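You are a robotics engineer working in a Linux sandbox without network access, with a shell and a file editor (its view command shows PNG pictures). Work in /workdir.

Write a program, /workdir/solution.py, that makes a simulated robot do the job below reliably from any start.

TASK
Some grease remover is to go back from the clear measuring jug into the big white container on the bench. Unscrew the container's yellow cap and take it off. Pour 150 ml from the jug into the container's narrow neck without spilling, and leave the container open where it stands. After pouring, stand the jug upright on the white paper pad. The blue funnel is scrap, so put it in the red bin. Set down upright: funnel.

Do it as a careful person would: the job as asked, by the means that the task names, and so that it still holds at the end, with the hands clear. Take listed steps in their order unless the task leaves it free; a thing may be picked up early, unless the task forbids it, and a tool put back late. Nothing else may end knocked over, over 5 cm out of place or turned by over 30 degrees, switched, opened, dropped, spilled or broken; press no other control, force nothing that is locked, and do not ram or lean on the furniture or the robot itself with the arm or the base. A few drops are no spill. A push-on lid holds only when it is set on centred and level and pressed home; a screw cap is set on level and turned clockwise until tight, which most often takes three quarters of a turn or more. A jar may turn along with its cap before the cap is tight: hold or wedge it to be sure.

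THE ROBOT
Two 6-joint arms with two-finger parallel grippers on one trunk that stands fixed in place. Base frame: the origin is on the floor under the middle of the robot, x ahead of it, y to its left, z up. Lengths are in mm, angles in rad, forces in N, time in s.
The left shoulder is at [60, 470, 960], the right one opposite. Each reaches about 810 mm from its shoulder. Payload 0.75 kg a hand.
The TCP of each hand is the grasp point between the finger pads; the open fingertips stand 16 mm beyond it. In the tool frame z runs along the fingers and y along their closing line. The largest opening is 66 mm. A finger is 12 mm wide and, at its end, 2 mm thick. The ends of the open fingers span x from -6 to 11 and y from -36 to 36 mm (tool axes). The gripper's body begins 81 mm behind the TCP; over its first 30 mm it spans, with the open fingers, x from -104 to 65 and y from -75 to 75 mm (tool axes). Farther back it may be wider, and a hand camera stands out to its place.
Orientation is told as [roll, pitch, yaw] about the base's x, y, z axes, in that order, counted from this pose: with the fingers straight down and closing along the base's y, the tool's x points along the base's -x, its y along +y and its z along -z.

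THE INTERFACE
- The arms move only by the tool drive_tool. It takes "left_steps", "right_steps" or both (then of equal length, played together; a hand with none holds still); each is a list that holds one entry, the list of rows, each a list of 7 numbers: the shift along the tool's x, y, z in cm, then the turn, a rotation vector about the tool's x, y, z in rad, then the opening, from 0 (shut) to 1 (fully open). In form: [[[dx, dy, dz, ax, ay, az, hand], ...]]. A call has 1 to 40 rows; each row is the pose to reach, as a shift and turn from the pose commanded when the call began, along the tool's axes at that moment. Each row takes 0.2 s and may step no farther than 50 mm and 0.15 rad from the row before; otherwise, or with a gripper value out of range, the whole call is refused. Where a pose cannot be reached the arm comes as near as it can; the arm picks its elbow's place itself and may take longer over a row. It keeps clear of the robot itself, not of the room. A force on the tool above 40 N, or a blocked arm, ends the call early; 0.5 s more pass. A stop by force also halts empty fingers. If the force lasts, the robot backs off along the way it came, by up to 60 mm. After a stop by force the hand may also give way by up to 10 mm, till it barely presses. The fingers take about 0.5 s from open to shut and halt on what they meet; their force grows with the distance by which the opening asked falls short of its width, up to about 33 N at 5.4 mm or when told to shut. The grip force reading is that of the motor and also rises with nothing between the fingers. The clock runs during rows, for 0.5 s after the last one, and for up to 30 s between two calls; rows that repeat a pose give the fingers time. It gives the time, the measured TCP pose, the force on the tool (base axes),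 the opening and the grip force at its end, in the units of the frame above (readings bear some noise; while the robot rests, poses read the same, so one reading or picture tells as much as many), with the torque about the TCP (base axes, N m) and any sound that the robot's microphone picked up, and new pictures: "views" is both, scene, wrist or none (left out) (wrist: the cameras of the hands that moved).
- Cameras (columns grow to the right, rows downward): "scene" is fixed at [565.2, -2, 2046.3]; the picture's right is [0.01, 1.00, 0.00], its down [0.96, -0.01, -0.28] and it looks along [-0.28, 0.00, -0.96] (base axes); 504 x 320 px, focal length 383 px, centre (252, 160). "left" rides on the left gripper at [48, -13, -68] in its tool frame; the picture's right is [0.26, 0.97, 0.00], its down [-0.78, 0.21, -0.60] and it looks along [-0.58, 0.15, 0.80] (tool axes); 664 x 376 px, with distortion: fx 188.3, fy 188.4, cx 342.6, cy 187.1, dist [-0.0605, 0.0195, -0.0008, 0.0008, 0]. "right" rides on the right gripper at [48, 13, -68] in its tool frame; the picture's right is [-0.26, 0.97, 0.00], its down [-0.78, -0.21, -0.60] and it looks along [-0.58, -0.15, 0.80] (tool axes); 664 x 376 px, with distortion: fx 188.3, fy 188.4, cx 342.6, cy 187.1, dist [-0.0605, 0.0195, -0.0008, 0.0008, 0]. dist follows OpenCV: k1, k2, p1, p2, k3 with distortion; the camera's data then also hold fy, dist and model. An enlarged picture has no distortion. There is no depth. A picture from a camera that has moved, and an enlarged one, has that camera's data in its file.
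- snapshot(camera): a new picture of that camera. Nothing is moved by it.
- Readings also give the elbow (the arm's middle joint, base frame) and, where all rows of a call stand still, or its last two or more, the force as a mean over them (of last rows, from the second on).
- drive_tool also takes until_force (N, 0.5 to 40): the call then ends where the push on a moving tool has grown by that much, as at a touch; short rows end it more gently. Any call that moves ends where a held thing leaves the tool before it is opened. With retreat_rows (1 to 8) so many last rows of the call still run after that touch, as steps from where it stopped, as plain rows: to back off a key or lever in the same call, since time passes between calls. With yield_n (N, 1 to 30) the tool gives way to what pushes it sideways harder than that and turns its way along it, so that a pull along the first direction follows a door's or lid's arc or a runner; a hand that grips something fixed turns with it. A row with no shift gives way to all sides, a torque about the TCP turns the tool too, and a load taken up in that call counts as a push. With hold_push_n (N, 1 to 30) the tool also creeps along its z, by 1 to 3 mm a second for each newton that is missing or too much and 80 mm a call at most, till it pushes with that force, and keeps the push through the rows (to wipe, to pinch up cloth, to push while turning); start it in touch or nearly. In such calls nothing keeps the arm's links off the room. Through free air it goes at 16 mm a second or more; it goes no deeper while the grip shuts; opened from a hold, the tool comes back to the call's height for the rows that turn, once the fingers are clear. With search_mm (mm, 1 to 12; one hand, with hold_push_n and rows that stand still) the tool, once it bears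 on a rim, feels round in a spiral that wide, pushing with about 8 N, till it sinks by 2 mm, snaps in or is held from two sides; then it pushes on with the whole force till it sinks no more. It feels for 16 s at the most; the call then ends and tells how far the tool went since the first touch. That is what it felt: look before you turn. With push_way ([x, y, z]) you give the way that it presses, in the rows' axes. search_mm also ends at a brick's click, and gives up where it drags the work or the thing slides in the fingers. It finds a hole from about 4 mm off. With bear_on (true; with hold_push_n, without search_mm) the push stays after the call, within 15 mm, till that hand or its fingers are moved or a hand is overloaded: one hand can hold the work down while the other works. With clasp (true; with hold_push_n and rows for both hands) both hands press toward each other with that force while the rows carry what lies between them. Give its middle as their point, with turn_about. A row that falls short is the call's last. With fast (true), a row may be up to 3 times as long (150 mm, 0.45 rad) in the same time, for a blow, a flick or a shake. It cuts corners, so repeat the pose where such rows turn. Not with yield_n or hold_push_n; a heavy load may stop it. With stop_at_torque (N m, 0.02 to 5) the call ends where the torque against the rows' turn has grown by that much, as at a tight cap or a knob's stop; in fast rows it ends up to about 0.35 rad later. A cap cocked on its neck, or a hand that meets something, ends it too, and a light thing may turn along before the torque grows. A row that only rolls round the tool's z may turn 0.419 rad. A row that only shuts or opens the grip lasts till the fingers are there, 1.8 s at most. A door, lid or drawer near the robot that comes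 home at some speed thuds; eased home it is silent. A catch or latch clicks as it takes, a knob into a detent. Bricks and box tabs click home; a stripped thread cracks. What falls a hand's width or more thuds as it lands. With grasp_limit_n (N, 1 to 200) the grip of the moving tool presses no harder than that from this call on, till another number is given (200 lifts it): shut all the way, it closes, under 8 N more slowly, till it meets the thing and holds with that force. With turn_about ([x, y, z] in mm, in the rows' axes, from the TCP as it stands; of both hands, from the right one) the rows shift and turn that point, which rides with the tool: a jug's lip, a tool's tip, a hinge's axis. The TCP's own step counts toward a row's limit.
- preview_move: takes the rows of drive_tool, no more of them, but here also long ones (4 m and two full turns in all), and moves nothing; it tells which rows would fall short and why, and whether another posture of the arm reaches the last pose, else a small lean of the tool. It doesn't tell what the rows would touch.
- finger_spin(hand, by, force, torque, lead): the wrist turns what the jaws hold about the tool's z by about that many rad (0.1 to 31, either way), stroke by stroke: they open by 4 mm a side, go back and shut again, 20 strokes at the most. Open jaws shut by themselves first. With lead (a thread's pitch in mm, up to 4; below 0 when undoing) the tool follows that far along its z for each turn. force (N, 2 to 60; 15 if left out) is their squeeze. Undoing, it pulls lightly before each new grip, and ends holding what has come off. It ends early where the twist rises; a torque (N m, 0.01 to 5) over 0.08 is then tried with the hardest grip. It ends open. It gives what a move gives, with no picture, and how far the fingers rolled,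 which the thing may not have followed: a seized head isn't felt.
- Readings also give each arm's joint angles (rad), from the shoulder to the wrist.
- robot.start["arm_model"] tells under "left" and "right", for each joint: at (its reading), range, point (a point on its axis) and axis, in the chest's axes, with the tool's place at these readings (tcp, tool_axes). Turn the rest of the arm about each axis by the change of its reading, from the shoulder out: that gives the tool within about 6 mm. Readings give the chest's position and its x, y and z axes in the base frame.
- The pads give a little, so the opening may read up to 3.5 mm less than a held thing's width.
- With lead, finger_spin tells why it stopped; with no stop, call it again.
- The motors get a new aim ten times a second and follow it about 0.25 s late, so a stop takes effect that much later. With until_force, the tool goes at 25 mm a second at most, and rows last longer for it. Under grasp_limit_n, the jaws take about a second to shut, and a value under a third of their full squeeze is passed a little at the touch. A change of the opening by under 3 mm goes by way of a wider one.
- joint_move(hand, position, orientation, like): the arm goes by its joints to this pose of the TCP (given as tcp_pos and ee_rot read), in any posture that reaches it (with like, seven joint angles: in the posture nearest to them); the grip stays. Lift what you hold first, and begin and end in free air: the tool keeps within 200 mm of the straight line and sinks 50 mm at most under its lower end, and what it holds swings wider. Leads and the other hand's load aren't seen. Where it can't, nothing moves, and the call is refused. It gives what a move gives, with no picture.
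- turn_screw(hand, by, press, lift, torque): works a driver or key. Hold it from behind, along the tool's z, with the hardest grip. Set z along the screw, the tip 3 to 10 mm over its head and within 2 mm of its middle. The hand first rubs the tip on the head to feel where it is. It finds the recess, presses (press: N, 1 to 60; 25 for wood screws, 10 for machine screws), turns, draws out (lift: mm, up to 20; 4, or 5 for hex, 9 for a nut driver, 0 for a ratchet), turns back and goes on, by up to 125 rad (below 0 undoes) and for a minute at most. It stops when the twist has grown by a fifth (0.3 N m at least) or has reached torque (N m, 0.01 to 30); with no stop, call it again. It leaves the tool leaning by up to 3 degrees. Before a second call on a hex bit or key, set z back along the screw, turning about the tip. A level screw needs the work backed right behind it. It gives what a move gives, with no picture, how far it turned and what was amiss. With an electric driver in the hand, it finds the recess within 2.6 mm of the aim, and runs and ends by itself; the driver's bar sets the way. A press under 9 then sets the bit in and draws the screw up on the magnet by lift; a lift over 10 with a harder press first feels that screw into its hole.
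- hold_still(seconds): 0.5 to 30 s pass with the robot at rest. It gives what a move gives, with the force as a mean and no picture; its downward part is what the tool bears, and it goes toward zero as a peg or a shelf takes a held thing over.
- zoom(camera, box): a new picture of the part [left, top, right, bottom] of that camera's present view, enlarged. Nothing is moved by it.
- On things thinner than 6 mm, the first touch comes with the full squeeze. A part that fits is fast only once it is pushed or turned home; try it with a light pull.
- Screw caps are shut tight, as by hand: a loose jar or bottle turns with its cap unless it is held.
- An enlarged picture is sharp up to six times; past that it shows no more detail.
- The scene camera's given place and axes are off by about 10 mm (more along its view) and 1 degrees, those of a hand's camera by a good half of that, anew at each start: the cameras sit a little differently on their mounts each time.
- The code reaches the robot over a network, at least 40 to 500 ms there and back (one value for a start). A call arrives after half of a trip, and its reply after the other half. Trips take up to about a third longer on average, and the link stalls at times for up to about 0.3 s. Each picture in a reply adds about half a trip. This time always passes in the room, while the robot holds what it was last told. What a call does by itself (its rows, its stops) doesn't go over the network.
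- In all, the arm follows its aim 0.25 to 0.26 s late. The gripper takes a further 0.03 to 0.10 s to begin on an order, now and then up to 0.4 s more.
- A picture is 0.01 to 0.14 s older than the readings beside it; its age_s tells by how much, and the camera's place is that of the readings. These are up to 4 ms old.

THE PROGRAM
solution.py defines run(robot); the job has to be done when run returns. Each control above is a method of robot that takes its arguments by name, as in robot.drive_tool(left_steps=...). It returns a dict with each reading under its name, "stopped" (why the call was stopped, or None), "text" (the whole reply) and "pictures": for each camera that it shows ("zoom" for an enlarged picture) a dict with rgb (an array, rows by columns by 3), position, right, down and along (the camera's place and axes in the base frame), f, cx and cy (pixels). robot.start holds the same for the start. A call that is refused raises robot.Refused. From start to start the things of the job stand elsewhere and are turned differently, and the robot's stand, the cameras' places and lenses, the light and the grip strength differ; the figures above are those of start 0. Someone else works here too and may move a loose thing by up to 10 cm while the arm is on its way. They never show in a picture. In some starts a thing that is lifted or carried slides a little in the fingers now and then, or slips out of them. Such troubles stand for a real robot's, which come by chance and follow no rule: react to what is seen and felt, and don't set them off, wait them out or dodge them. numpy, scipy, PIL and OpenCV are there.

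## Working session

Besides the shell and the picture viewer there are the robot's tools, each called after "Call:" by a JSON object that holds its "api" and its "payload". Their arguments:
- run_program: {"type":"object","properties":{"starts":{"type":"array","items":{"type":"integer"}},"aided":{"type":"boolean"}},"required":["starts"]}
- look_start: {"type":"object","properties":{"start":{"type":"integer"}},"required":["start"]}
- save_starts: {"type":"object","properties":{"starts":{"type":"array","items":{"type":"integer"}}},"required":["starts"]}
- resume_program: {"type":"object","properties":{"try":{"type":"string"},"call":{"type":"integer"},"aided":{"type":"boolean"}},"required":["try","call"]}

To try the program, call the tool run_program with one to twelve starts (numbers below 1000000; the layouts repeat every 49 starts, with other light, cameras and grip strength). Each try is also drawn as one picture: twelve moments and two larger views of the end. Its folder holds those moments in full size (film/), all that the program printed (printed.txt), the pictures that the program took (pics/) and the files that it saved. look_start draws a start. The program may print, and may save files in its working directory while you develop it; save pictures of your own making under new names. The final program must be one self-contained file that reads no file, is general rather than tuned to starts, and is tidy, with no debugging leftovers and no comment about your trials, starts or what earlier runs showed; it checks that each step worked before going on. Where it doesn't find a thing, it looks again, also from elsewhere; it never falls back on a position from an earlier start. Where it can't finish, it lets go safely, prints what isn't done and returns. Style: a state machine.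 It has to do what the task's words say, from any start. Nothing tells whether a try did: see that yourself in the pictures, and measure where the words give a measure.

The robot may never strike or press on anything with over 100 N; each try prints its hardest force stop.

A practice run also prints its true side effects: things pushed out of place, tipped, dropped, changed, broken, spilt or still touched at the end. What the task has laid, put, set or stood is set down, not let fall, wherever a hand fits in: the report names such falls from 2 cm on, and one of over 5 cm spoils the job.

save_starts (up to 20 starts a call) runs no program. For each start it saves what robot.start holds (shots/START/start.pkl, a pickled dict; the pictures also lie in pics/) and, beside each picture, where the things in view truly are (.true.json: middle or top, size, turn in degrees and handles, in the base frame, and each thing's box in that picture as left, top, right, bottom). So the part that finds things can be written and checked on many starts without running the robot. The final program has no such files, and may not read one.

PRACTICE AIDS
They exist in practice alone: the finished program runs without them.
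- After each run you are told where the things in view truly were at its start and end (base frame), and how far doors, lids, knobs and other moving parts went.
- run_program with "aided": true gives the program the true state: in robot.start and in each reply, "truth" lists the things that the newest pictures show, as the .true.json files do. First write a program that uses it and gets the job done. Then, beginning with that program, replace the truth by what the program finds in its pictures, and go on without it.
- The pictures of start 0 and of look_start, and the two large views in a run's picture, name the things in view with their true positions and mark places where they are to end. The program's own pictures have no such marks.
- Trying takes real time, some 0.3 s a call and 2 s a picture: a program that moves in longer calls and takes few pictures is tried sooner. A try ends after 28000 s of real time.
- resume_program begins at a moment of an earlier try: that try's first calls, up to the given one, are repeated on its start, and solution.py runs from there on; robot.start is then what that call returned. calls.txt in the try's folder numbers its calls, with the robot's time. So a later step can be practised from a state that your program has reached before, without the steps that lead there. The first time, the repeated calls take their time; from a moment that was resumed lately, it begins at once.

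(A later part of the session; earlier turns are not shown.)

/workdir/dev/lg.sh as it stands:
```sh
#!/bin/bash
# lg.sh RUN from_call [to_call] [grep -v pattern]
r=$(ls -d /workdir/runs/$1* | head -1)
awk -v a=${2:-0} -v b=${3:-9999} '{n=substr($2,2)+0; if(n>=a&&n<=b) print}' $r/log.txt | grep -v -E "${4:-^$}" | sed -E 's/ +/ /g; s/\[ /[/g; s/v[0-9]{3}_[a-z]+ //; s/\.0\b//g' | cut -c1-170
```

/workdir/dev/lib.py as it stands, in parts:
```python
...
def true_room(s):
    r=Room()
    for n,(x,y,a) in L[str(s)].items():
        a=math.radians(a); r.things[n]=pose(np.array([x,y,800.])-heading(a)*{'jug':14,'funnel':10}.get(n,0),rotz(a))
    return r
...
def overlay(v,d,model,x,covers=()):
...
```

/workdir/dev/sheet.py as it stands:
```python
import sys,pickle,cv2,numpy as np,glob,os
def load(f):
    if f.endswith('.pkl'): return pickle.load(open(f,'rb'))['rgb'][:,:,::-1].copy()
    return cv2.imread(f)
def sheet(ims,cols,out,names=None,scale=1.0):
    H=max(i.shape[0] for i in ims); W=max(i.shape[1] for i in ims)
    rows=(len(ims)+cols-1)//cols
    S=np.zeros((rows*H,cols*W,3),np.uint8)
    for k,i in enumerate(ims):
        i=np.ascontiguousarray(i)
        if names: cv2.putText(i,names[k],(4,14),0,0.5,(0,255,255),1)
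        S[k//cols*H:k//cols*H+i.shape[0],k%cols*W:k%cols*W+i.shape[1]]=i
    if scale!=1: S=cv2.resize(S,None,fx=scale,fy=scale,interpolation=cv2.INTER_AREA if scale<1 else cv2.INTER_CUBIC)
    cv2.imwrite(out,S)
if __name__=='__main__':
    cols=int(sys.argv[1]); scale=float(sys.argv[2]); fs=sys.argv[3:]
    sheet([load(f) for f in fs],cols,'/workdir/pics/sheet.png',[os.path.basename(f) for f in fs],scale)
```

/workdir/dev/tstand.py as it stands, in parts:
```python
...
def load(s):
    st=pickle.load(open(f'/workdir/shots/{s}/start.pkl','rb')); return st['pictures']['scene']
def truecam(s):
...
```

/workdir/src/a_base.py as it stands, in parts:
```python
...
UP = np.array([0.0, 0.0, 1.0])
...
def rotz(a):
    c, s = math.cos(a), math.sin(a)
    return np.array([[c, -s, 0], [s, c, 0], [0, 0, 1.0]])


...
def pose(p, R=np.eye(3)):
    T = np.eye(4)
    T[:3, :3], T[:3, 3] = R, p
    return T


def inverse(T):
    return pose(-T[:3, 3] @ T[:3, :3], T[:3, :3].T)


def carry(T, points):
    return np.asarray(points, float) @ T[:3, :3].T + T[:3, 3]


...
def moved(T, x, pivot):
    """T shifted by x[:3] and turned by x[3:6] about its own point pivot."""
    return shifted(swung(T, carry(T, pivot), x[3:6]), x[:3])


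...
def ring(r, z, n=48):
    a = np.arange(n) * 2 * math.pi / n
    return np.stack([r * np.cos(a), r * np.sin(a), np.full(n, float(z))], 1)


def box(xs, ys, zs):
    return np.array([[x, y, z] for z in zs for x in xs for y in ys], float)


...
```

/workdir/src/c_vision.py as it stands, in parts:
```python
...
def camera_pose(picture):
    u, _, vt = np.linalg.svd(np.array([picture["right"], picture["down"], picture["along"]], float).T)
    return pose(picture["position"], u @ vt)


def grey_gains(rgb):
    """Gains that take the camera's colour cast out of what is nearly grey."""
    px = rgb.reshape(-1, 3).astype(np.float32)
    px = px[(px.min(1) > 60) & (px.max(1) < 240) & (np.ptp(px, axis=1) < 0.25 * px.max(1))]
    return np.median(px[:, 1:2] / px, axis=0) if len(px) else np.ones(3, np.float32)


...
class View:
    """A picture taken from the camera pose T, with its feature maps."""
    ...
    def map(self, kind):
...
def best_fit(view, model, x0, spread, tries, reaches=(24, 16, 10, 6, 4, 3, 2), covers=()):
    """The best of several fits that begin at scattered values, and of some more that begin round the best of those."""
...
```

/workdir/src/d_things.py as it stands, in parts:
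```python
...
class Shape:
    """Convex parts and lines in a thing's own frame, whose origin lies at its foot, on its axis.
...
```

View /workdir/pics/stavg.png

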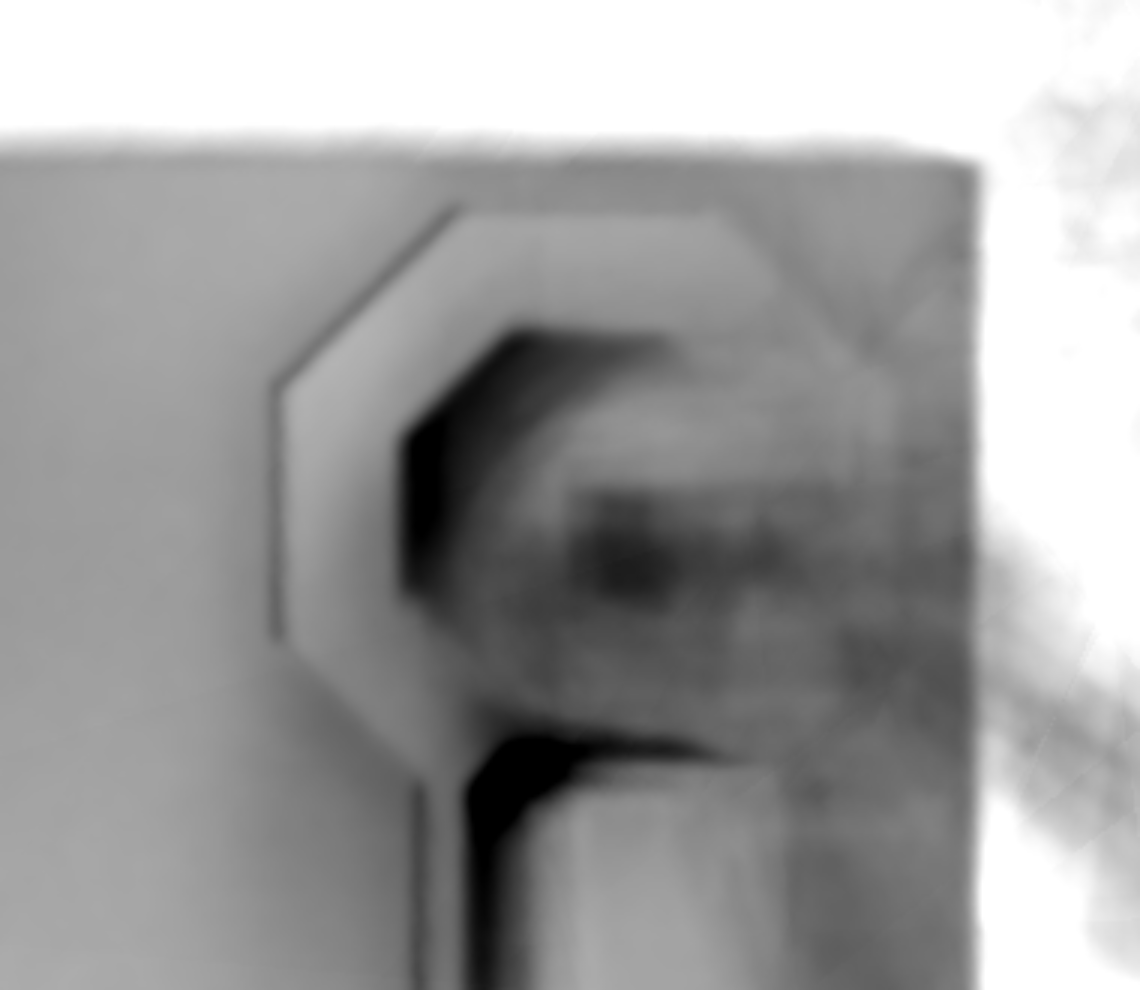

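```bash
cd /workdir; cat > dev/tstand3.py <<'E'
exec(open('/workdir/dev/lib.py').read())
from multiprocessing import Pool
R=pickle.load(open('/workdir/dev/truecam.pkl','rb'))
def octagon(y, across, z):
    corners = carry(pose([60, y, 0], rotz(math.pi / 8)), ring(across / 2 / math.cos(math.pi / 8), z, 8))
    return corners[[7, 0, 1, 2, 3] if y < 0 else [4, 5, 6, 7, 0]]
TH=float(sys.argv[1]) if len(sys.argv)>1 else 790
STAND = Shape(("plate", "dark", box((-240, 180), (-602, 602), (TH, 830)), "clear", 1),
              ("mast", "white", ring(43.5, 838) + [-205, 0, 0], "clear", 0.3),
              *((f"foot {y}", "white", octagon(y, 201, 839), "line", 0.3) for y in (-470, 470)),
              *((f"post {y}", "dark", octagon(y, 121, 839)[:4] if y<0 else octagon(y,121,839)[1:], "line", 0.3) for y in (-470, 470)))
def go(s):
    pic=pickle.load(open(f'/workdir/shots/{s}/start.pkl','rb'))['pictures']['scene']; C=camera_pose(pic); v=View(pic,C,grey_gains(pic['rgb']))
    model=(lambda x: carry(moved(np.eye(4),x,C[:3,3]),STAND.points),STAND.curves,STAND.weights)
    t=time.time(); sc,x=best_fit(v,model,np.zeros(6),[8,8,12,.015,.015,.015],60,(16,10,6,4,3,2)); t=time.time()-t
    K=inverse(moved(np.eye(4),x,C[:3,3]))@C; Tc=R[s][1]; r=true_room(s); out=[]
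    for n,h in (('container',280),('jug',30),('pad',9),('funnel',15),('bin',60)):
        p=carry(r.things[n],UP*h); d=K[:3,:3]@(Tc[:3,:3].T@(p-Tc[:3,3])); out.append((K[:3,3]+d*(p[2]-K[2,3])/d[2]-p)[:2])
    im=overlay(v,dict(picture=pic,camera='scene'),model,x); cv2.imwrite(f'/workdir/pics/st{s:02d}.png',im)
    return sc,np.array(out),t
if __name__=='__main__':
    O=Pool(2).map(go,range(39))
    for s,(sc,o,t) in enumerate(O): print(s,'%.2f'%sc,o.round(0).astype(int).tolist(),'%.1fs'%t)
    A=np.array([o for _,o,_ in O]); print(A.mean(0).round(1),A.std(0).round(1),np.abs(A).max(0).round())
E
python3 dev/tstand3.py
```

```text
0 0.48 [[-7, -1], [-5, -1], [-4, -1], [-3, 1], [-4, 0]] 1.3s
1 0.50 [[-4, 2], [0, -3], [2, -3], [-1, 2], [1, 0]] 1.2s
2 0.45 [[3, 0], [2, 1], [2, 1], [3, 3], [3, 1]] 1.2s
3 0.43 [[-3, -15], [-2, -8], [-5, -9], [-1, -18], [-4, -13]] 1.1s
4 0.45 [[-1, 1], [-1, 2], [-1, 1], [-1, 1], [-1, 1]] 1.3s
5 0.44 [[-2, 3], [-1, 2], [0, 1], [-2, 3], [-1, 3]] 1.3s
6 0.45 [[1, -1], [1, 0], [0, 0], [1, -1], [1, -1]] 1.3s
7 0.44 [[2, 2], [2, 1], [2, 0], [3, 3], [3, 2]] 1.2s
8 0.36 [[5, -5], [4, -6], [4, -7], [5, -3], [5, -4]] 1.1s
9 0.46 [[1, 0], [0, 0], [-1, 0], [0, -1], [0, 0]] 1.3s
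10 0.41 [[2, 1], [2, 2], [2, 2], [2, 3], [2, 2]] 1.1s
11 0.43 [[0, 1], [0, 1], [0, 1], [0, 0], [0, 1]] 1.3s
12 0.43 [[-1, 10], [-3, 15], [-5, 14], [-4, 10], [-4, 11]] 1.3s
13 0.44 [[5, 4], [4, 2], [4, 2], [4, 6], [5, 4]] 1.2s
14 0.36 [[-39, 5], [-47, 17], [-50, 23], [-50, 3], [-48, 9]] 1.0s
15 0.54 [[-7, -3], [-2, -8], [1, -9], [-1, 0], [-1, -4]] 1.1s
16 0.40 [[6, -3], [4, -1], [4, 0], [5, 2], [5, 0]] 1.0s
17 0.45 [[-1, 2], [0, 1], [1, 2], [-1, 1], [-1, 2]] 1.3s
18 0.41 [[5, -2], [3, 0], [3, 0], [5, 2], [5, 0]] 1.0s
19 0.41 [[7, -22], [7, -36], [11, -33], [6, -25], [9, -27]] 1.0s
20 0.35 [[-37, 6], [-40, 5], [-41, 6], [-42, 6], [-41, 6]] 1.1s
21 0.36 [[2, 4], [2, 3], [2, 2], [2, 2], [2, 3]] 1.1s
22 0.44 [[1, -2], [0, 0], [-1, 1], [1, -1], [0, -1]] 1.4s
23 0.45 [[3, 1], [3, 0], [3, -1], [4, 5], [4, 2]] 1.3s
24 0.41 [[4, -2], [3, -1], [3, -1], [4, 1], [4, 0]] 1.2s
25 0.42 [[3, 0], [2, 0], [4, -1], [3, 4], [4, 2]] 1.2s
26 0.47 [[-6, 3], [-3, 2], [-2, 2], [-3, 3], [-3, 3]] 1.0s
27 0.38 [[3, 5], [2, 6], [2, 6], [3, 7], [3, 6]] 1.1s
28 0.41 [[4, -1], [3, 2], [2, 2], [3, 2], [3, 1]] 1.0s
29 0.46 [[-1, 6], [2, 3], [3, 2], [3, 7], [3, 5]] 1.2s
30 0.43 [[1, 0], [1, 1], [0, 1], [2, 1], [1, 0]] 1.2s
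31 0.35 [[4, 6], [2, 9], [1, 10], [3, 9], [2, 8]] 1.1s
32 0.41 [[4, 3], [6, -3], [8, -2], [4, 2], [6, 1]] 1.1s
33 0.48 [[-1, -3], [3, -7], [7, -9], [5, 0], [6, -4]] 1.2s
34 0.43 [[0, 3], [0, 1], [0, 1], [-2, 1], [-1, 2]] 1.2s
35 0.54 [[-11, 1], [-4, -1], [-2, -2], [-3, 3], [-4, 1]] 1.4s
36 0.44 [[5, 0], [3, 2], [4, 2], [6, 5], [5, 3]] 1.0s
37 0.40 [[-5, 4], [-4, 7], [-5, 6], [-4, 5], [-5, 5]] 1.4s
38 0.41 [[-2, -2], [-1, -1], [-1, -1], [-1, 0], [-1, -1]] 1.4s
[[-1.5  0.3]
 [-1.4  0.2]
 [-1.1  0.3]
 [-1.1  1.4]
 [-0.9  0.7]] [[ 9.3  5.4]
 [10.2  7.6]
 [10.9  7.8]
 [10.8  6. ]
 [10.7  6.1]] [[39. 22.]
 [47. 36.]
 [50. 33.]
 [50. 25.]
 [48. 27.]]
```

```bash
cd /workdir; python3 dev/sheet.py 3 1.1 pics/st{00,03,12,14,19,20,31,08,35}.png
```

```text
(no output)
```

View /workdir/pics/sheet.png

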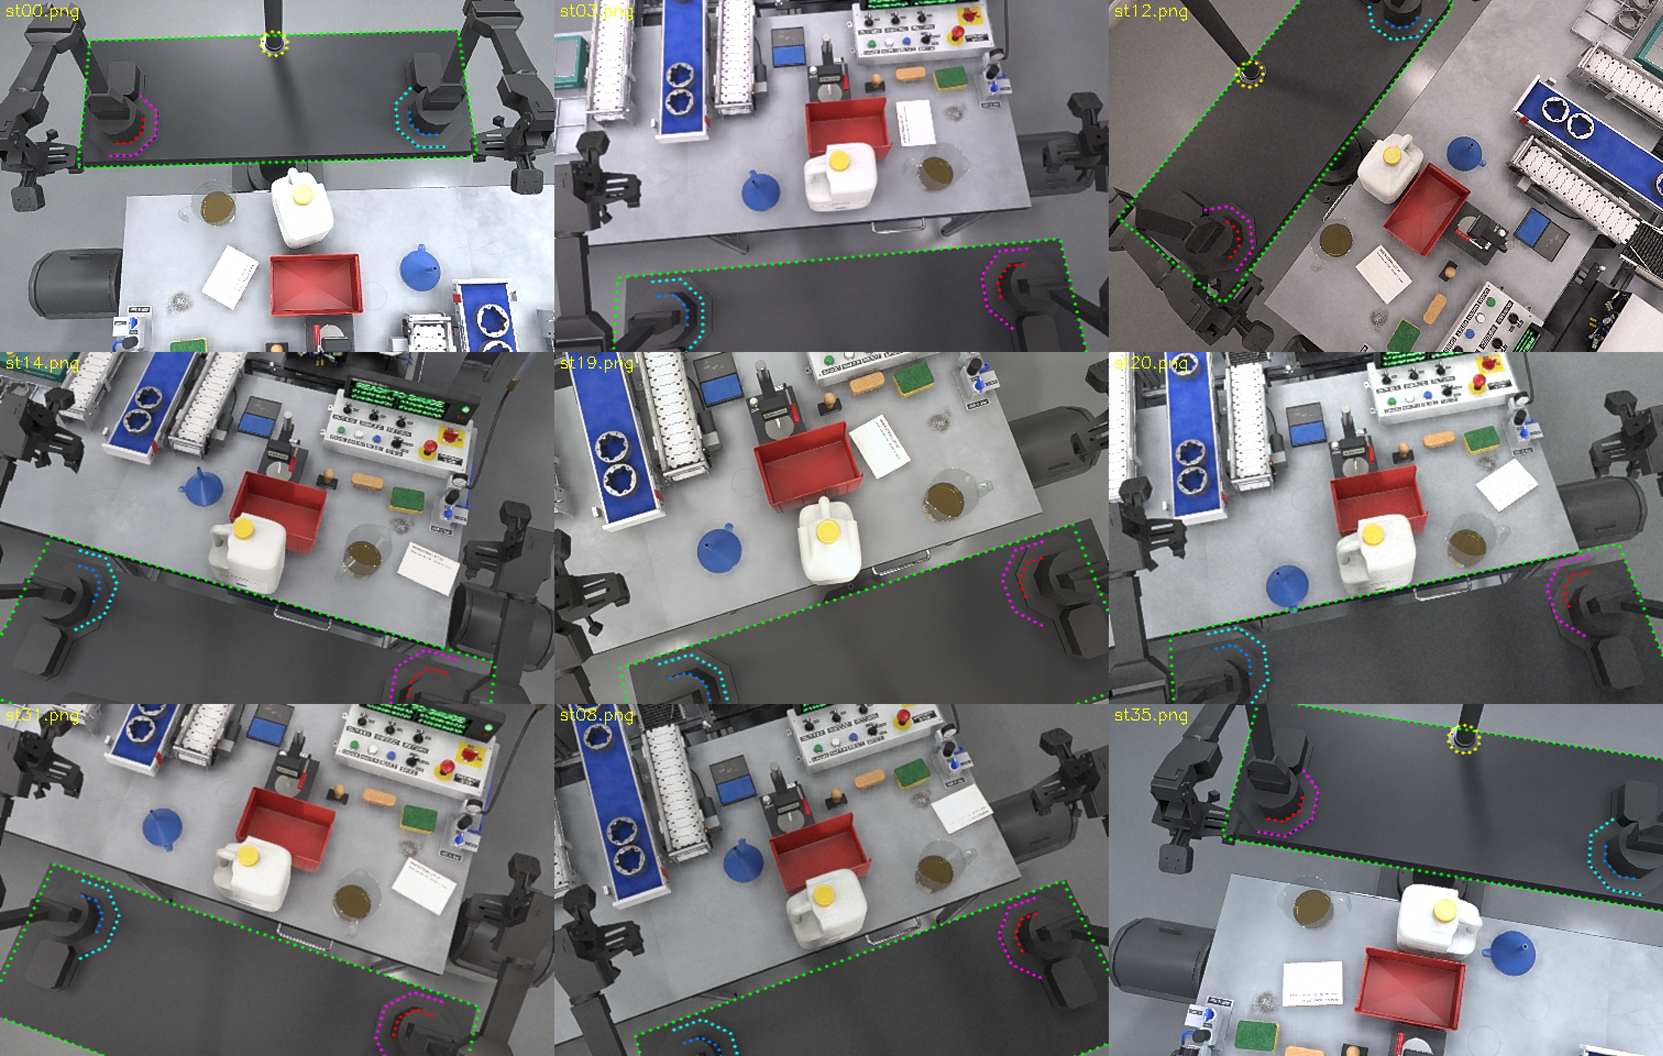

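```bash
cd /workdir; python3 - <<'E'
import re
s=open('dev/tstand3.py').read()
s=s.replace("[7, 0, 1, 2, 3] if y < 0 else [4, 5, 6, 7, 0]","[3, 2, 1, 0, 7] if y < 0 else [0, 7, 6, 5, 4]").replace("octagon(y, 121, 839)[:4] if y<0 else octagon(y,121,839)[1:]","octagon(y, 121, 839)[1:] if y<0 else octagon(y,121,839)[:4]")
open('dev/tstand3.py','w').write(s)
E
python3 dev/tstand3.py | awk '{printf "%s   ", $0; if(NR%2==0) print ""}'
```

```text
0 0.85 [[-4, 0], [-4, -1], [-3, -1], [-2, 1], [-3, 0]] 1.3s   1 0.87 [[-1, 2], [0, 0], [0, 0], [-1, 1], [0, 1]] 1.2s   
2 0.74 [[1, 1], [2, 1], [2, 1], [2, 3], [2, 1]] 1.2s   3 0.59 [[2, -1], [3, -1], [4, -1], [4, 1], [4, 0]] 1.1s   
4 0.86 [[-1, -1], [-1, 0], [-1, 0], [0, 0], [-1, -1]] 1.2s   5 0.68 [[-1, 1], [-2, 0], [-1, 0], [-2, 1], [-2, 1]] 1.3s   
6 0.85 [[1, -1], [1, 0], [0, 0], [1, 0], [1, -1]] 1.2s   7 0.76 [[1, 1], [1, 0], [2, -2], [3, 3], [3, 1]] 1.2s   
8 0.55 [[4, 0], [3, 1], [3, 1], [5, 3], [4, 1]] 1.0s   9 0.85 [[0, 0], [0, 0], [0, 0], [-1, 0], [0, 0]] 1.2s   
10 0.63 [[1, -1], [1, 1], [1, 0], [2, 2], [2, 0]] 1.1s   11 0.83 [[0, 1], [0, 2], [0, 1], [0, 1], [0, 1]] 1.3s   
12 0.81 [[-2, -1], [-2, 0], [-2, 0], [-1, 0], [-1, 0]] 1.3s   13 0.72 [[3, 2], [3, 1], [4, 0], [4, 4], [4, 2]] 1.2s   
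14 0.50 [[2, 1], [2, -2], [2, -4], [3, 0], [3, -1]] 1.1s   15 0.70 [[-3, 1], [-3, 0], [-2, -1], [-2, 1], [-2, 0]] 1.1s   
16 0.61 [[5, -3], [3, -1], [4, -1], [5, 1], [5, 0]] 1.0s   17 0.85 [[0, 1], [0, 1], [0, 1], [-1, 0], [-1, 1]] 1.3s   
18 0.60 [[5, -3], [3, -1], [2, 0], [5, 1], [5, -1]] 1.0s   19 0.65 [[3, 1], [3, 0], [4, 0], [3, 2], [4, 1]] 1.1s   
20 0.52 [[0, 0], [4, 0], [6, -1], [3, 2], [5, 1]] 1.1s   21 0.56 [[1, -1], [1, 0], [2, -1], [3, 1], [2, 0]] 1.1s   
22 0.82 [[0, -2], [0, 0], [0, 0], [1, 0], [0, -1]] 1.3s   23 0.73 [[1, 1], [3, 0], [3, -1], [4, 4], [4, 1]] 1.2s   
24 0.64 [[3, -2], [3, -1], [3, -2], [4, 1], [4, -1]] 1.1s   25 0.68 [[2, -1], [2, -1], [3, -1], [3, 3], [4, 1]] 1.2s   
26 0.65 [[-4, 2], [-3, 2], [-4, 1], [-3, 1], [-3, 1]] 1.0s   27 0.58 [[2, 0], [2, -2], [4, -3], [3, 0], [3, -1]] 1.1s   
28 0.64 [[3, -3], [2, 1], [2, 1], [3, 1], [3, 0]] 1.0s   29 0.74 [[0, 2], [1, 0], [2, -1], [2, 1], [2, 1]] 1.2s   
30 0.76 [[0, 1], [1, 1], [1, 1], [2, 2], [2, 1]] 1.2s   31 0.56 [[3, 1], [3, -1], [3, -1], [2, 0], [3, 0]] 1.1s   
32 0.68 [[2, 3], [5, -2], [8, -2], [3, 2], [5, 2]] 1.1s   33 0.79 [[1, -1], [2, -2], [4, -3], [4, 2], [4, -1]] 1.2s   
34 0.80 [[0, 4], [0, 1], [0, 0], [-2, 1], [-1, 2]] 1.3s   35 0.87 [[-5, -1], [-3, -1], [-3, -1], [-2, -1], [-3, -1]] 1.3s   
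36 0.62 [[4, -2], [3, -1], [4, -1], [7, 4], [5, 0]] 0.9s   37 0.72 [[-4, -1], [-4, 1], [-4, 1], [-2, 1], [-3, 0]] 1.3s   
38 0.74 [[-1, -2], [-1, -1], [-1, -1], [-1, 0], [-1, -1]] 1.3s   [[ 0.6 -0. ]   
 [ 0.9 -0.2]    [ 1.3 -0.5]   
 [ 1.6  1.3]    [ 1.5  0.3]] [[2.5 1.6]   
 [2.3 1. ]    [2.7 1.1]   
 [2.5 1.3]    [2.6 0.9]] [[5. 4.]   
 [5. 2.]    [8. 4.]   
 [7. 4.]    [5. 2.]]   
```

```bash
cd /workdir; sed -i 's/(-240, 180)/(-240, 178)/' dev/tstand3.py; python3 dev/tstand3.py 775 | tail -13 | tr '\n' ' '; echo; echo == 13;  dev/lg.sh 035_start13 0 9999 "examine scene (open|funnel|bin|cap)" | awk '/STATE stand_jug/{f=1} f' | head -90; echo == 20; dev/lg.sh 035_start20 55 75; grep -E "funnel|align|SETB" runs/035_start20/log.txt | cut -c1-170 | head -50
```

```text
[[ 0.1  0.2]  [ 0.2 -0. ]  [ 0.5 -0.2]  [ 0.7  0.9]  [ 0.7  0.3]] [[1.  1.4]  [0.9 0.9]  [1.2 1. ]  [0.9 1.1]  [1.  0.9]] [[3. 4.]  [3. 2.]  [4. 3.]  [3. 4.]  [3. 2.]] 
== 13
 309.8 #256 STATE stand_jug cpu 68 real 1600
 309.8 #256 plan stand the jug on the pad right 0.1
 315.7 #257 mv right [482. -477. 973.] err [-0.2 0.1 2.1] 0.3deg w 4.9 F [2.1, 0.5, 6.1] bend 2.32
 316.7 #258 mv right [483. -478. 951.] err [0.6 -0.9 -0.4] 0.2deg w 4.9 F [1.9, 0.2, 4.9] bend 2.33
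 316.7 #259 examine scene pad (460 -381 800 y25 t0) -> 1.00 (460 -382 800 y25 t0) pad=[465, -376, 804] y24 t0
 316.7 #260 examine scene jug (461 -382 859 y-80 t0.2) -> 0.54 (450 -389 859 y-81 t0.2) jug=[454, -398, 934] y-81 t1
 319.6 #261 mv right [494. -469. 942.] err [1. 1.2 1.5] 0.6deg w 4.9 F [-10.8, 0.3, 5.2] bend 2.30
 320.5 #262 mv right [494. -469. 932.] err [1. 1.3 1.5] 0.5deg w 4.9 F [4.3, 0.3, 5.6] bend 2.31
 321.3 #263 mv right [494. -469. 928.] err [0.7 1.1 1. ] 0.4deg w 4.9 F [3.9, 0, 7.2] bend 2.31
 322.1 #264 mv right [493. -469. 924.] err [0. 1.2 0.8] 0.4deg w 4.9 F [3.6, 0.5, 6.5] bend 2.31
 322.9 #265 mv right [493. -469. 919.] err [0.1 1.2 -0.4] 0.3deg w 4.9 F [2.3, 0.1, 7.2] bend 2.31
 323.6 #266 mv right [493. -469. 914.] err [-0.4 1.2 -0.7] 0.4deg w 4.9 F [2.1, 0.1, 6.2] bend 2.31
 324.4 #267 mv right [492. -469. 911.] err [-0.9 1.3 0. ] 0.4deg w 4.9 F [3, 0.8, 6.4] bend 2.32
 325.2 #268 mv right [492. -469. 907.] err [-1.1 1.3 0.2] 0.3deg w 4.9 F [2.4, 0.4, 5.9] bend 2.32
 326 #269 mv right [492. -469. 902.] err [-1.4 0.7 -0.8] 0.4deg w 4.9 F [-1.4, 1.2, 7] bend 2.32
 326.8 #270 mv right [491. -469. 899.] err [-1.9 0.6 -0.3] 0.4deg w 4.9 F [-0.7, 0.5, 5.9] bend 2.32
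 327.5 #271 mv right [492. -471. 897.] err [-1.3 -0.9 1.9] 0.9deg w 4.6 F [-6.3, -0.9, 10.2] bend 2.32
 328.3 #272 mv right [493. -472. 896.] err [-0.5 -1.6 5. ] 1.4deg w 4.6 F [-8.7, 0.4, 12.9] bend 2.31
 329.1 #273 mv right [493. -472. 896.] err [-0.5 -1.6 4.5] 1.4deg w 4.6 F [-6.2, -0.2, 5.2] bend 2.31
 329.1 #274 examine scene pad (460 -381 800 y25 t0) -> 1.00 (460 -382 800 y25 t0) pad=[465, -376, 804] y24 t0
 329.1 #275 examine scene jug (460 -381 809 y-80 t0) -> 0.48 (458 -384 809 y-81 t0) jug=[463, -391, 882] y-81 t1
 329.1 #277 examine scene jug (495 -381 809 y-80 t0) -> 0.45 (458 -384 809 y-81 t0) jug=[464, -391, 882] y-81 t1
 329.1 #279 examine scene jug (470 -348 809 y-80 t0) -> 0.47 (458 -384 809 y-82 t0) jug=[464, -391, 882] y-81 t1
 329.1 #281 examine scene jug (431 -361 809 y-80 t0) -> 0.47 (459 -384 809 y-82 t0) jug=[464, -391, 882] y-81 t1
 329.1 #283 examine scene jug (431 -402 809 y-80 t0) -> 0.48 (458 -384 809 y-82 t0) jug=[464, -391, 882] y-81 t1
 329.1 #285 examine scene jug (470 -415 809 y-80 t0) -> 0.46 (459 -384 809 y-82 t0) jug=[464, -391, 882] y-81 t1
 329.1 #285 SETBACK the jug does not show over the pad
 329.1 #285 STATE survey cpu 84 real 1691
 329.1 #285 plan hold the load aside right 1
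 348.4 #286 mv right [480. -566. 1115.] err [0.2 -1.9 -5. ] 1.5deg w 4.6 F [2.2, -4.6, -10.1] bend 2.05
 348.4 #289 examine scene pad (460 -381 800 y25 t0) -> 1.00 (460 -381 800 y25 t0) pad=[465, -376, 804] y24 t0
 348.4 #292 STATE choose cpu 88 real 1715
 348.4 #292 STATE stand_jug cpu 88 real 1715
 348.4 #292 plan stand the jug on the pad right 0
 355.9 #293 mv right [477. -473. 970.] err [-0.5 1.3 -1.1] 0.2deg w 4.6 F [2.7, -1.7, 6.4] bend 2.36
 356.9 #294 mv right [478. -476. 952.] err [0.6 -1.7 1.2] 0.6deg w 4.6 F [2.9, 1.7, 6.5] bend 2.37
 356.9 #295 examine scene pad (460 -381 800 y25 t0) -> 1.00 (460 -381 800 y25 t0) pad=[465, -376, 804] y24 t0
 356.9 #296 examine scene jug (460 -384 859 y-90 t0.6) -> 0.44 (460 -389 859 y-84 t0.6) jug=[462, -394, 935] y-90 t1
 356.9 #298 examine scene jug (495 -384 859 y-90 t0.6) -> 0.42 (459 -389 859 y-84 t0.6) jug=[462, -394, 934] y-90 t1
 356.9 #300 examine scene jug (471 -351 859 y-90 t0.6) -> 0.54 (447 -366 859 y-84 t0.6) jug=[461, -394, 934] y-90 t2
 365.3 #301 mv right [491. -492. 942.] err [0.9 -0.1 0.7] 0.7deg w 4.6 F [-11.1, 2.7, 4.7] bend 2.33
 366.3 #302 mv right [492. -493. 932.] err [2. -1.1 1.3] 0.6deg w 4.6 F [2.3, 1.3, 6.2] bend 2.33
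 367.1 #303 mv right [493. -493. 927.] err [2.2 -0.8 0.3] 0.6deg w 4.6 F [2.1, 0.2, 5.8] bend 2.33
 367.8 #304 mv right [492. -494. 924.] err [1.9 -1.4 1.5] 0.8deg w 4.6 F [3.3, -0.5, 7.3] bend 2.33
 368.6 #305 mv right [492. -493. 921.] err [1.4 -1.2 1.8] 0.7deg w 4.6 F [4.5, 0.2, 5.9] bend 2.33
 369.4 #306 mv right [491. -495. 915.] err [0.6 -2.2 0.6] 0.4deg w 4.6 F [4.5, -1.7, 5.8] bend 2.33
 370.2 #307 mv right [491. -495. 911.] err [0.5 -2.4 0.4] 0.4deg w 4.6 F [1.7, -1.1, 6.4] bend 2.33
 371 #308 mv right [491. -494. 909.] err [0.6 -1.9 2. ] 0.3deg w 4.6 F [1.3, 1.4, 5.9] bend 2.33
 371.7 #309 mv right [491. -495. 903.] err [0.5 -3.1 0.2] 0.7deg w 4.6 F [-0.8, -1.9, 6.2] bend 2.33
 372.5 #310 mv right [491. -495. 899.] err [0.2 -3.1 -0. ] 0.7deg w 4.6 F [-4.3, -1, 7.4] bend 2.33
 373.3 #311 mv right [491. -496. 897.] err [0.2 -3.7 1.7] 1.1deg w 4.6 F [-9.2, -1.7, 9] bend 2.33
 374.1 #312 mv right [493. -497. 896.] err [2.1 -4.2 5.1] 1.6deg w 4.6 F [-10.4, 0.6, 11.9] bend 2.33
 374.8 #313 mv right [493. -496. 896.] err [2.1 -3.7 4.2] 1.5deg w 4.6 F [-8.7, 2.3, 5.8] bend 2.33
 374.8 #314 examine scene pad (460 -381 800 y25 t0) -> 1.00 (460 -381 800 y25 t0) pad=[465, -376, 804] y24 t0
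 374.8 #315 examine scene jug (460 -381 809 y-90 t0) -> 0.53 (465 -388 809 y-85 t0) jug=[477, -413, 882] y-91 t1
 378.6 #316 grip right [493. -496. 895.] err [2.3 -3.4 3.6] 1.4deg w 32.7 F [-1, -0.7, -1.4] bend 2.33
 380 #317 mv right [434. -490. 906.] err [-0.4 4.2 -2.6] 0.9deg w 32.7 F [10.1, 0.6, -11.8] bend 2.54
 380 #317 STATE survey cpu 96 real 1782
 382 #318 mv right [399. -491. 958.] err [-0.8 -0.6 -0.2] 0.5deg w 32.7 F [12.7, 0.5, -13] bend 2.64
 387.8 #319 mv right [243. -626. 1157.] err [-5.3 2.7 2.7] 0.7deg w 32.7 F [-6.3, 5.8, -10.8] bend 1.51
 387.8 #322 examine scene jug (465 -388 800 y-91 t0) -> 0.66 (476 -406 800 y-91 t0) jug=[477, -412, 881] y-91 t0
 387.8 #323 examine scene jug (632 -336 800 y0 t0) -> 0.35 (666 -333 800 y-168 t0) jug=[477, -412, 881] y-91 t0
 387.8 #324 examine scene jug (472 -400 800 y0 t0) -> 0.69 (476 -406 800 y-92 t0) jug=[477, -412, 881] y-91 t0
 387.8 #325 examine scene pad (460 -381 800 y25 t0) -> 1.00 (460 -381 800 y25 t0) pad=[465, -376, 804] y24 t0
 387.8 #328 STATE choose cpu 107 real 1821
 387.8 #328 STATE take_jug cpu 107 real 1821
 387.8 #328 STATE swivel_jug cpu 107 real 1821
 387.8 #328 plan take the jug right 5.8
 402.7 #329 mv right [478. -495. 1009.] err [3.7 1.5 -1.6] 0.8deg w 52.7 F [-15.8, 0.8, -4.1] bend 1.27
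 402.7 #330 refine right jug 0.57 d [-0.8 10.69 8.11] (473 -394 809 y-92 t1.7) jug=[477, -412, 881] y-91 t0
 405.4 #331 mv right [474. -486. 1013.] err [-0.6 0.4 -0.4] 0.4deg w 52.7 F [-15.7, -0.5, -6.5] bend 1.25
 406.4 #332 mv right [473. -487. 983.] err [-1. -0.3 0.1] 0.3deg w 52.7 F [1.8, -0.5, 6.5] bend 1.34
 406.4 #333 refine right jug 0.53 d [0.96 -0.64 0.92] (473 -395 809 y-92 t1.8) jug=[477, -412, 881] y-91 t0
 408.3 #334 mv right [474. -485. 940.] err [0.1 1.2 0.2] 0.3deg w 52.7 F [2.1, -1.4, 6.2] bend 1.44
 409.7 #335 grip right [474. -485. 938.] err [0.2 0.8 -1.4] 0.1deg w 20.2 F [-8.5, -0.9, 2.3] bend 1.44
 411.9 #336 mv right [514. -481. 940.] err [0.5 -2.3 0.2] 0.6deg w 20.2 F [-16.5, 0, -2.6] bend 1.24
 411.9 #336 STATE survey cpu 109 real 1842
 414.1 #337 grip right [514. -481. 939.] err [0.9 -2.1 -0.7] 0.5deg w 44.3 F [8.8, 0.1, 3.3] bend 1.24
 415.4 #338 mv right [512. -480. 979.] err [-2. 0.5 -9.3] 1.8deg w 44.3 F [-0.4, 0.1, -9.1] bend 1.13
 419 #339 mv right [247. -625. 1163.] err [-1.5 3.8 8.1] 1.3deg w 44.3 F [8.6, -5.6, 8.7] bend 1.49
 419 #342 examine scene jug (476 -406 800 y-66 t0) -> 0.70 (478 -409 800 y-66 t0) jug=[484, -413, 881] y-66 t0
 419 #343 examine scene pad (460 -381 800 y25 t0) -> 1.00 (460 -381 800 y25 t0) pad=[465, -376, 804] y24 t0
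 419 #346 STATE choose cpu 114 real 1866
 419 #346 STATE take_jug cpu 114 real 1866
 431.1 #347 mv right [398. -528. 1012.] err [-3.1 -0.1 -3.3] 0.5deg w 33.2 F [1.7, -0.8, 3.6] bend 1.97
 431.1 #348 gauge 0.73 ml 140.6 d [15.89 0.91 13.19] (495 -407 813 y-67 t1.3) jug=[484, -413, 881] y-66 t0
 436.7 #349 mv right [466. -530. 936.] err [0.1 -3.5 2.7] 0.5deg w 33.2 F [1.5, -1.1, 5.9] bend 2.14
 436.7 #350 gauge 0.37 ml 139.3 d [-8.62 0.12 -5.1 ] (484 -409 808 y-68 t1.3) jug=[484, -413, 881] y-66 t0
 439.9 #351 mv right [487. -510. 908.] err [-0. 2.5 -1.3] 0.3deg w 33.2 F [1.2, -0.7, 6.9] bend 2.21
 440.7 #352 mv right [487. -512. 908.] err [-0.3 0.4 -1.4] 0.2deg w 33.2 F [-0.1, -0.5, 7] bend 2.22
== 20
 107.5 #56 mv left [249. 627. 1157.] err [0.7 -1.4 1.9] 0.9deg w 45.8 F [1.2, 0.1, -8.6] bend 1.50
 107.5 #56 STATE lay_cap cpu 15 real 232
 107.5 #56 plan lay the cap down right 1.3
 114.4 #57 mv right [306. -400. 889.] err [3. -0. 1.5] 1.2deg w 45.5 F [12, -3.9, -4.9] bend 2.29
 115.8 #58 mv right [303. -401. 859.] err [-0.4 -1.2 1.3] 0.7deg w 45.5 F [1.2, 0.2, 6.9] bend 2.32
 116.8 #59 mv right [302. -400. 848.] err [-1.3 0.4 0.1] 0.7deg w 45.5 F [-3.8, -1.4, 5.5] bend 2.32
 117.7 #60 mv right [303. -400. 843.] err [-0.3 0.3 -0.1] 0.8deg w 45.5 F [-2.6, -2.4, 5.8] bend 2.32
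 118.5 #61 mv right [304. -399. 840.] err [0.5 1.4 0.6] 0.6deg w 45.5 F [-1.2, -1.9, 6.2] bend 2.32
 119.3 #62 mv right [304. -399. 836.] err [1.2 1. 0.7] 0.4deg w 45.5 F [2.3, -1.5, 6.9] bend 2.32
 120.2 #63 mv right [304. -399. 831.] err [0.8 1.3 -0.2] 0.4deg w 45.5 F [3.7, -0.7, 7.1] bend 2.32
 121 #64 mv right [304. -399. 827.] err [0.6 1.1 -0.4] 0.5deg w 45.5 F [1.2, 0.2, 5.7] bend 2.32
 121.8 #65 mv right [304. -399. 824.] err [1.1 1.1 0.2] 0.4deg w 45.5 F [2.2, -1.7, 6.5] bend 2.32
 122.6 #66 mv right [304. -399. 820.] err [0.9 1.4 0.3] 0.4deg w 45.5 F [2, -1.8, 8.6] bend 2.32
 123.4 #67 mv right [304. -399. 820.] err [1.1 0.7 4.1] 0.7deg w 45.5 F [-6.7, -5, 21.9] bend 2.32
 124.3 #68 mv right [305. -399. 820.] err [1.4 0.8 3.2] 0.8deg w 45.5 F [-6.2, -5.2, 17.7] bend 2.32
 124.3 #69 STOP stopped in row 1 (right hand): the force on the tool passed its limit at 50 N (the readings are from after the stop); the commanded pose is now the measur
 125.1 #69 SETBACK the right arm did not get through: stopped in row 1 (right hand): the force on the tool passed its limit at 50 N (the readings are from after the stop)
 125.1 #69 STATE survey cpu 16 real 260
 126.7 #70 mv right [295. -436. 883.] err [-3.2 0.9 -2.2] 0.9deg w 66 F [0.4, 1.7, -10.4] bend 2.26
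 133 #72 mv right [250. -628. 1153.] err [2.2 0.3 -1.7] 0.2deg w 66 F [2.7, 0, -8] bend 1.51
 133 #74 examine scene open container (288 47 800 y91 t0) -> 0.64 (289 45 800 y93 t0) container=[294, 48, 941] y92 t0
 133 #75 examine scene jug (289 -206 800 y-90 t0) -> 0.77 (289 -206 800 y-90 t0) jug=[291, -215, 872] y-90 t0
   6.4 #10 examine scene funnel (272 288 800 y0 t0.0) -> 0.82 (283 291 800 y-174 t0.0) v010_funnel funnel=[285.0, 291.0, 862.0] y-174.0 t0
  33.8 #23 align [3.96 2.22 0.  ]
  43.9 #28 align [ 7.23 -0.11  0.  ]
 125.1 #69 SETBACK the right arm did not get through: stopped in row 1 (right hand): the force on the tool passed its limit at 50 N (the readings are from after the stop)
 133.0 #77 examine scene funnel (290 291 800 y-174 t0.0) -> 0.83 (290 291 800 y-173 t0.0) v077_funnel funnel=[285.0, 291.0, 862.0] y-174.0 t0
 298.5 #211 examine scene funnel (290 291 800 y-173 t0.0) -> 0.83 (290 291 800 y-173 t0.0) v211_funnel funnel=[285.0, 291.0, 862.0] y-174.0 t0
 298.5 #213 STATE take_funnel cpu 73 real 1295
 298.5 #213 plan take the funnel left 4.9
 325.7 #215 refine left funnel 0.81 d [ 45.27 -37.69   1.86] (337 252 802 y-176 t2.7) v215_rfunnel funnel=[325.0, 256.0, 862.0] y-177.0 t0
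 330.5 #219 refine left funnel 0.92 d [-1.35 -1.28 -1.3 ] (335 251 801 y-176 t2.1) v219_rfunnel funnel=[325.0, 256.0, 862.0] y-177.0 t0
 335.5 #222 STATE bin_funnel cpu 84 real 1335
 335.5 #222 plan put the funnel in the bin left 4.8
 350.5 #228 refine right funnel's cone 0.54 d [ -3.52  -4.7  -11.45] (456 22 996 y-90 t17.7) v228_rfunnelscone funnel=[443.0, 37.0, 1033.0] y-92.0 t20
 353.6 #232 refine right funnel's cone 0.55 d [ 0.19  5.34 -0.28] (459 28 1006 y-90 t19.7) v232_rfunnelscone funnel=[447.0, 41.0, 1044.0] y-92.0 t22
 356.2 #236 refine right funnel's cone 0.57 d [ 0.95 -0.76  0.15] (459 29 974 y-90 t11.8) v236_rfunnelscone funnel=[446.0, 35.0, 1013.0] y-91.0 t16
 359.0 #240 refine right funnel's cone 0.59 d [-0.93  1.91 -0.99] (456 34 945 y-93 t9.2) v240_rfunnelscone funnel=[443.0, 33.0, 984.0] y-93.0 t13
 389.3 #266 examine scene funnel (447 24 800 y-90 t0.0) -> 0.58 (449 16 800 y-93 t0.0) v266_funnel funnel=[448.0, 10.0, 866.0] y-92.0 t0
 389.3 #267 examine scene funnel (456 16 800 y0 t0.0) -> 0.59 (449 16 800 y-92 t0.0) v267_funnel funnel=[448.0, 10.0, 866.0] y-92.0 t0
 389.3 #268 examine scene funnel (592 512 800 y0 t0.0) -> 0.26 (611 501 800 y9 t0.0) v268_funnel funnel=[448.0, 10.0, 866.0] y-92.0 t0
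 389.3 #269 examine scene funnel (656 476 800 y0 t0.0) -> 0.25 (621 472 800 y36 t0.0) v269_funnel funnel=[448.0, 10.0, 866.0] y-92.0 t0
 389.3 #270 examine scene funnel (572 444 800 y0 t0.0) -> 0.16 (579 445 800 y102 t0.0) v270_funnel funnel=[448.0, 10.0, 866.0] y-92.0 t0
 404.3 #273 examine right funnel (447 24 800 y-90 t0.0) -> 0.47 (448 52 800 y-94 t0.0) v273_funnel funnel=[448.0, 10.0, 866.0] y-92.0 t0
 404.3 #275 examine right funnel (444 40 800 y0 t0.0) -> 0.46 (447 51 800 y-94 t0.0) v275_funnel funnel=[448.0, 10.0, 866.0] y-92.0 t0
 404.3 #276 examine right funnel (464 108 800 y0 t0.0) -> 0.11 (429 146 800 y-43 t0.0) v276_funnel funnel=[448.0, 10.0, 866.0] y-92.0 t0
 404.3 #277 examine right funnel (420 384 800 y0 t0.0) -> 0.02 (383 388 800 y71 t0.0) v277_funnel funnel=[448.0, 10.0, 866.0] y-92.0 t0
 404.3 #278 examine right funnel (412 -24 800 y0 t0.0) -> 0.15 (443 29 800 y51 t0.0) v278_funnel funnel=[448.0, 10.0, 866.0] y-92.0 t0
 416.9 #281 examine left funnel (447 24 800 y-90 t0.0) -> 0.39 (463 -7 800 y-91 t0.0) v281_funnel funnel=[448.0, 10.0, 866.0] y-92.0 t0
 416.9 #283 examine left funnel (448 -4 800 y0 t0.0) -> 0.39 (463 -6 800 y-91 t0.0) v283_funnel funnel=[448.0, 10.0, 866.0] y-92.0 t0
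 416.9 #284 examine left funnel (592 536 800 y0 t0.0) -> 0.17 (577 525 800 y-93 t0.0) v284_funnel funnel=[448.0, 10.0, 866.0] y-92.0 t0
 416.9 #285 examine left funnel (584 464 800 y0 t0.0) -> 0.18 (585 488 800 y104 t0.0) v285_funnel funnel=[448.0, 10.0, 866.0] y-92.0 t0
 416.9 #286 examine left funnel (680 480 800 y0 t0.0) -> 0.19 (667 471 800 y66 t0.0) v286_funnel funnel=[448.0, 10.0, 866.0] y-92.0 t0
 424.7 #289 STATE take_funnel cpu 106 real 1494
 424.7 #289 SETBACK the funnel was not found
 424.7 #298 examine scene funnel (456 16 800 y0 t0.0) -> 0.59 (449 16 800 y-93 t0.0) v298_funnel funnel=[448.0, 10.0, 866.0] y-92.0 t0
 424.7 #299 examine scene funnel (592 512 800 y0 t0.0) -> 0.22 (594 526 800 y-114 t0.0) v299_funnel funnel=[448.0, 10.0, 866.0] y-92.0 t0
 424.7 #300 examine scene funnel (656 476 800 y0 t0.0) -> 0.20 (653 476 800 y94 t0.0) v300_funnel funnel=[448.0, 10.0, 866.0] y-92.0 t0
 424.7 #301 examine scene funnel (584 440 800 y0 t0.0) -> 0.20 (593 453 800 y11 t0.0) v301_funnel funnel=[448.0, 10.0, 866.0] y-92.0 t0
 444.5 #304 examine right funnel (440 40 800 y0 t0.0) -> 0.38 (449 47 800 y-97 t0.0) v304_funnel funnel=[448.0, 10.0, 866.0] y-92.0 t0
 444.5 #305 examine right funnel (460 108 800 y0 t0.0) -> 0.26 (448 57 800 y157 t0.0) v305_funnel funnel=[448.0, 10.0, 866.0] y-92.0 t0
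 444.5 #306 examine right funnel (412 384 800 y0 t0.0) -> 0.02 (379 386 800 y-26 t0.0) v306_funnel funnel=[448.0, 10.0, 866.0] y-92.0 t0
 444.5 #307 examine right funnel (684 -96 800 y0 t0.0) -> 0.06 (671 -104 800 y143 t0.0) v307_funnel funnel=[448.0, 10.0, 866.0] y-92.0 t0
 455.5 #311 examine left funnel (444 -4 800 y0 t0.0) -> 0.28 (464 -6 800 y106 t0.0) v311_funnel funnel=[448.0, 10.0, 866.0] y-92.0 t0
 455.5 #312 examine left funnel (592 536 800 y0 t0.0) -> 0.19 (615 528 800 y137 t0.0) v312_funnel funnel=[448.0, 10.0, 866.0] y-92.0 t0
 455.5 #313 examine left funnel (584 464 800 y0 t0.0) -> 0.17 (586 487 800 y-25 t0.0) v313_funnel funnel=[448.0, 10.0, 866.0] y-92.0 t0
 455.5 #314 examine left funnel (680 480 800 y0 t0.0) -> 0.22 (698 489 800 y135 t0.0) v314_funnel funnel=[448.0, 10.0, 866.0] y-92.0 t0
 462.9 #317 STATE take_funnel cpu 124 real 1583
 462.9 #317 SETBACK the funnel was not found
 462.9 #326 examine scene funnel (456 16 800 y0 t0.0) -> 0.58 (449 16 800 y-92 t0.0) v326_funnel funnel=[448.0, 10.0, 866.0] y-92.0 t0
 462.9 #327 examine scene funnel (592 512 800 y0 t0.0) -> 0.25 (607 529 800 y4 t0.0) v327_funnel funnel=[448.0, 10.0, 866.0] y-92.0 t0
 462.9 #328 examine scene funnel (656 476 800 y0 t0.0) -> 0.19 (651 476 800 y-9 t0.0) v328_funnel funnel=[448.0, 10.0, 866.0] y-92.0 t0
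```

```bash
cd /workdir; python3 dev/sheet.py 3 1 runs/035_start13/v{260,275,296,300,315}_jug.jpg runs/035_start17/v272_jug.jpg; python3 - <<'E'
import glob,re,numpy as np,collections
S=collections.defaultdict(lambda:([],[]))
for f in glob.glob('/workdir/runs/03[3-5]_*/log.txt'):
    st=''
    for l in open(f):
        m=re.search(r'STATE (\w+)',l)
        if m: st=m[1]
        m=re.search(r'examine (\w+) ([a-z ]+) \(.*-> ([\d.]+) \((\S+) (\S+) (\S+) y(\S+).*=\[(\S+), (\S+), (\S+)\] y(\S+)',l)
        if m:
            d=np.hypot(float(m[4])-float(m[8]),float(m[5])-float(m[9]))
            S[m[1],m[2],st][int(d>62)].append(float(m[3]))
for k,(a,b) in sorted(S.items()): print(k,len(a),np.percentile(a,[0,5,50]).round(2) if a else '',len(b),np.percentile(b,[50,95,100]).round(2) if b else '')
E
```

```text
('left', 'cap', 'survey') 0  4 [0.11 0.27 0.28]
('left', 'funnel', 'survey') 4 [0.28 0.28 0.34] 9 [0.18 0.21 0.22]
('right', 'cap', 'survey') 0  4 [0.14 0.22 0.23]
('right', 'funnel', 'survey') 8 [0.12 0.13 0.32] 5 [0.02 0.1  0.11]
('scene', 'bin', 'survey') 125 [0.14 0.49 0.69] 0 
('scene', 'cap', 'hold_container') 23 [0.   0.02 1.  ] 0 
('scene', 'cap', 'survey') 30 [0.97 0.97 1.  ] 0 
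('scene', 'cap', 'unscrew_cap') 23 [0.02 0.32 1.  ] 0 
('scene', 'container', 'survey') 33 [0.29 0.58 0.73] 2 [0.24 0.25 0.25]
('scene', 'funnel', 'survey') 112 [0.57 0.6  0.92] 16 [0.2  0.25 0.26]
('scene', 'jug', 'stand_jug') 86 [0.22 0.24 0.49] 5 [0.28 0.31 0.32]
('scene', 'jug', 'survey') 113 [0.59 0.61 0.73] 34 [0.33 0.37 0.37]
('scene', 'open container', 'survey') 102 [0.23 0.44 0.64] 65 [0.31 0.35 0.41]
('scene', 'pad', 'stand_jug') 47 [0.85 0.9  1.  ] 0 
('scene', 'pad', 'survey') 110 [0.79 0.93 1.  ] 8 [0.36 0.51 0.56]
```

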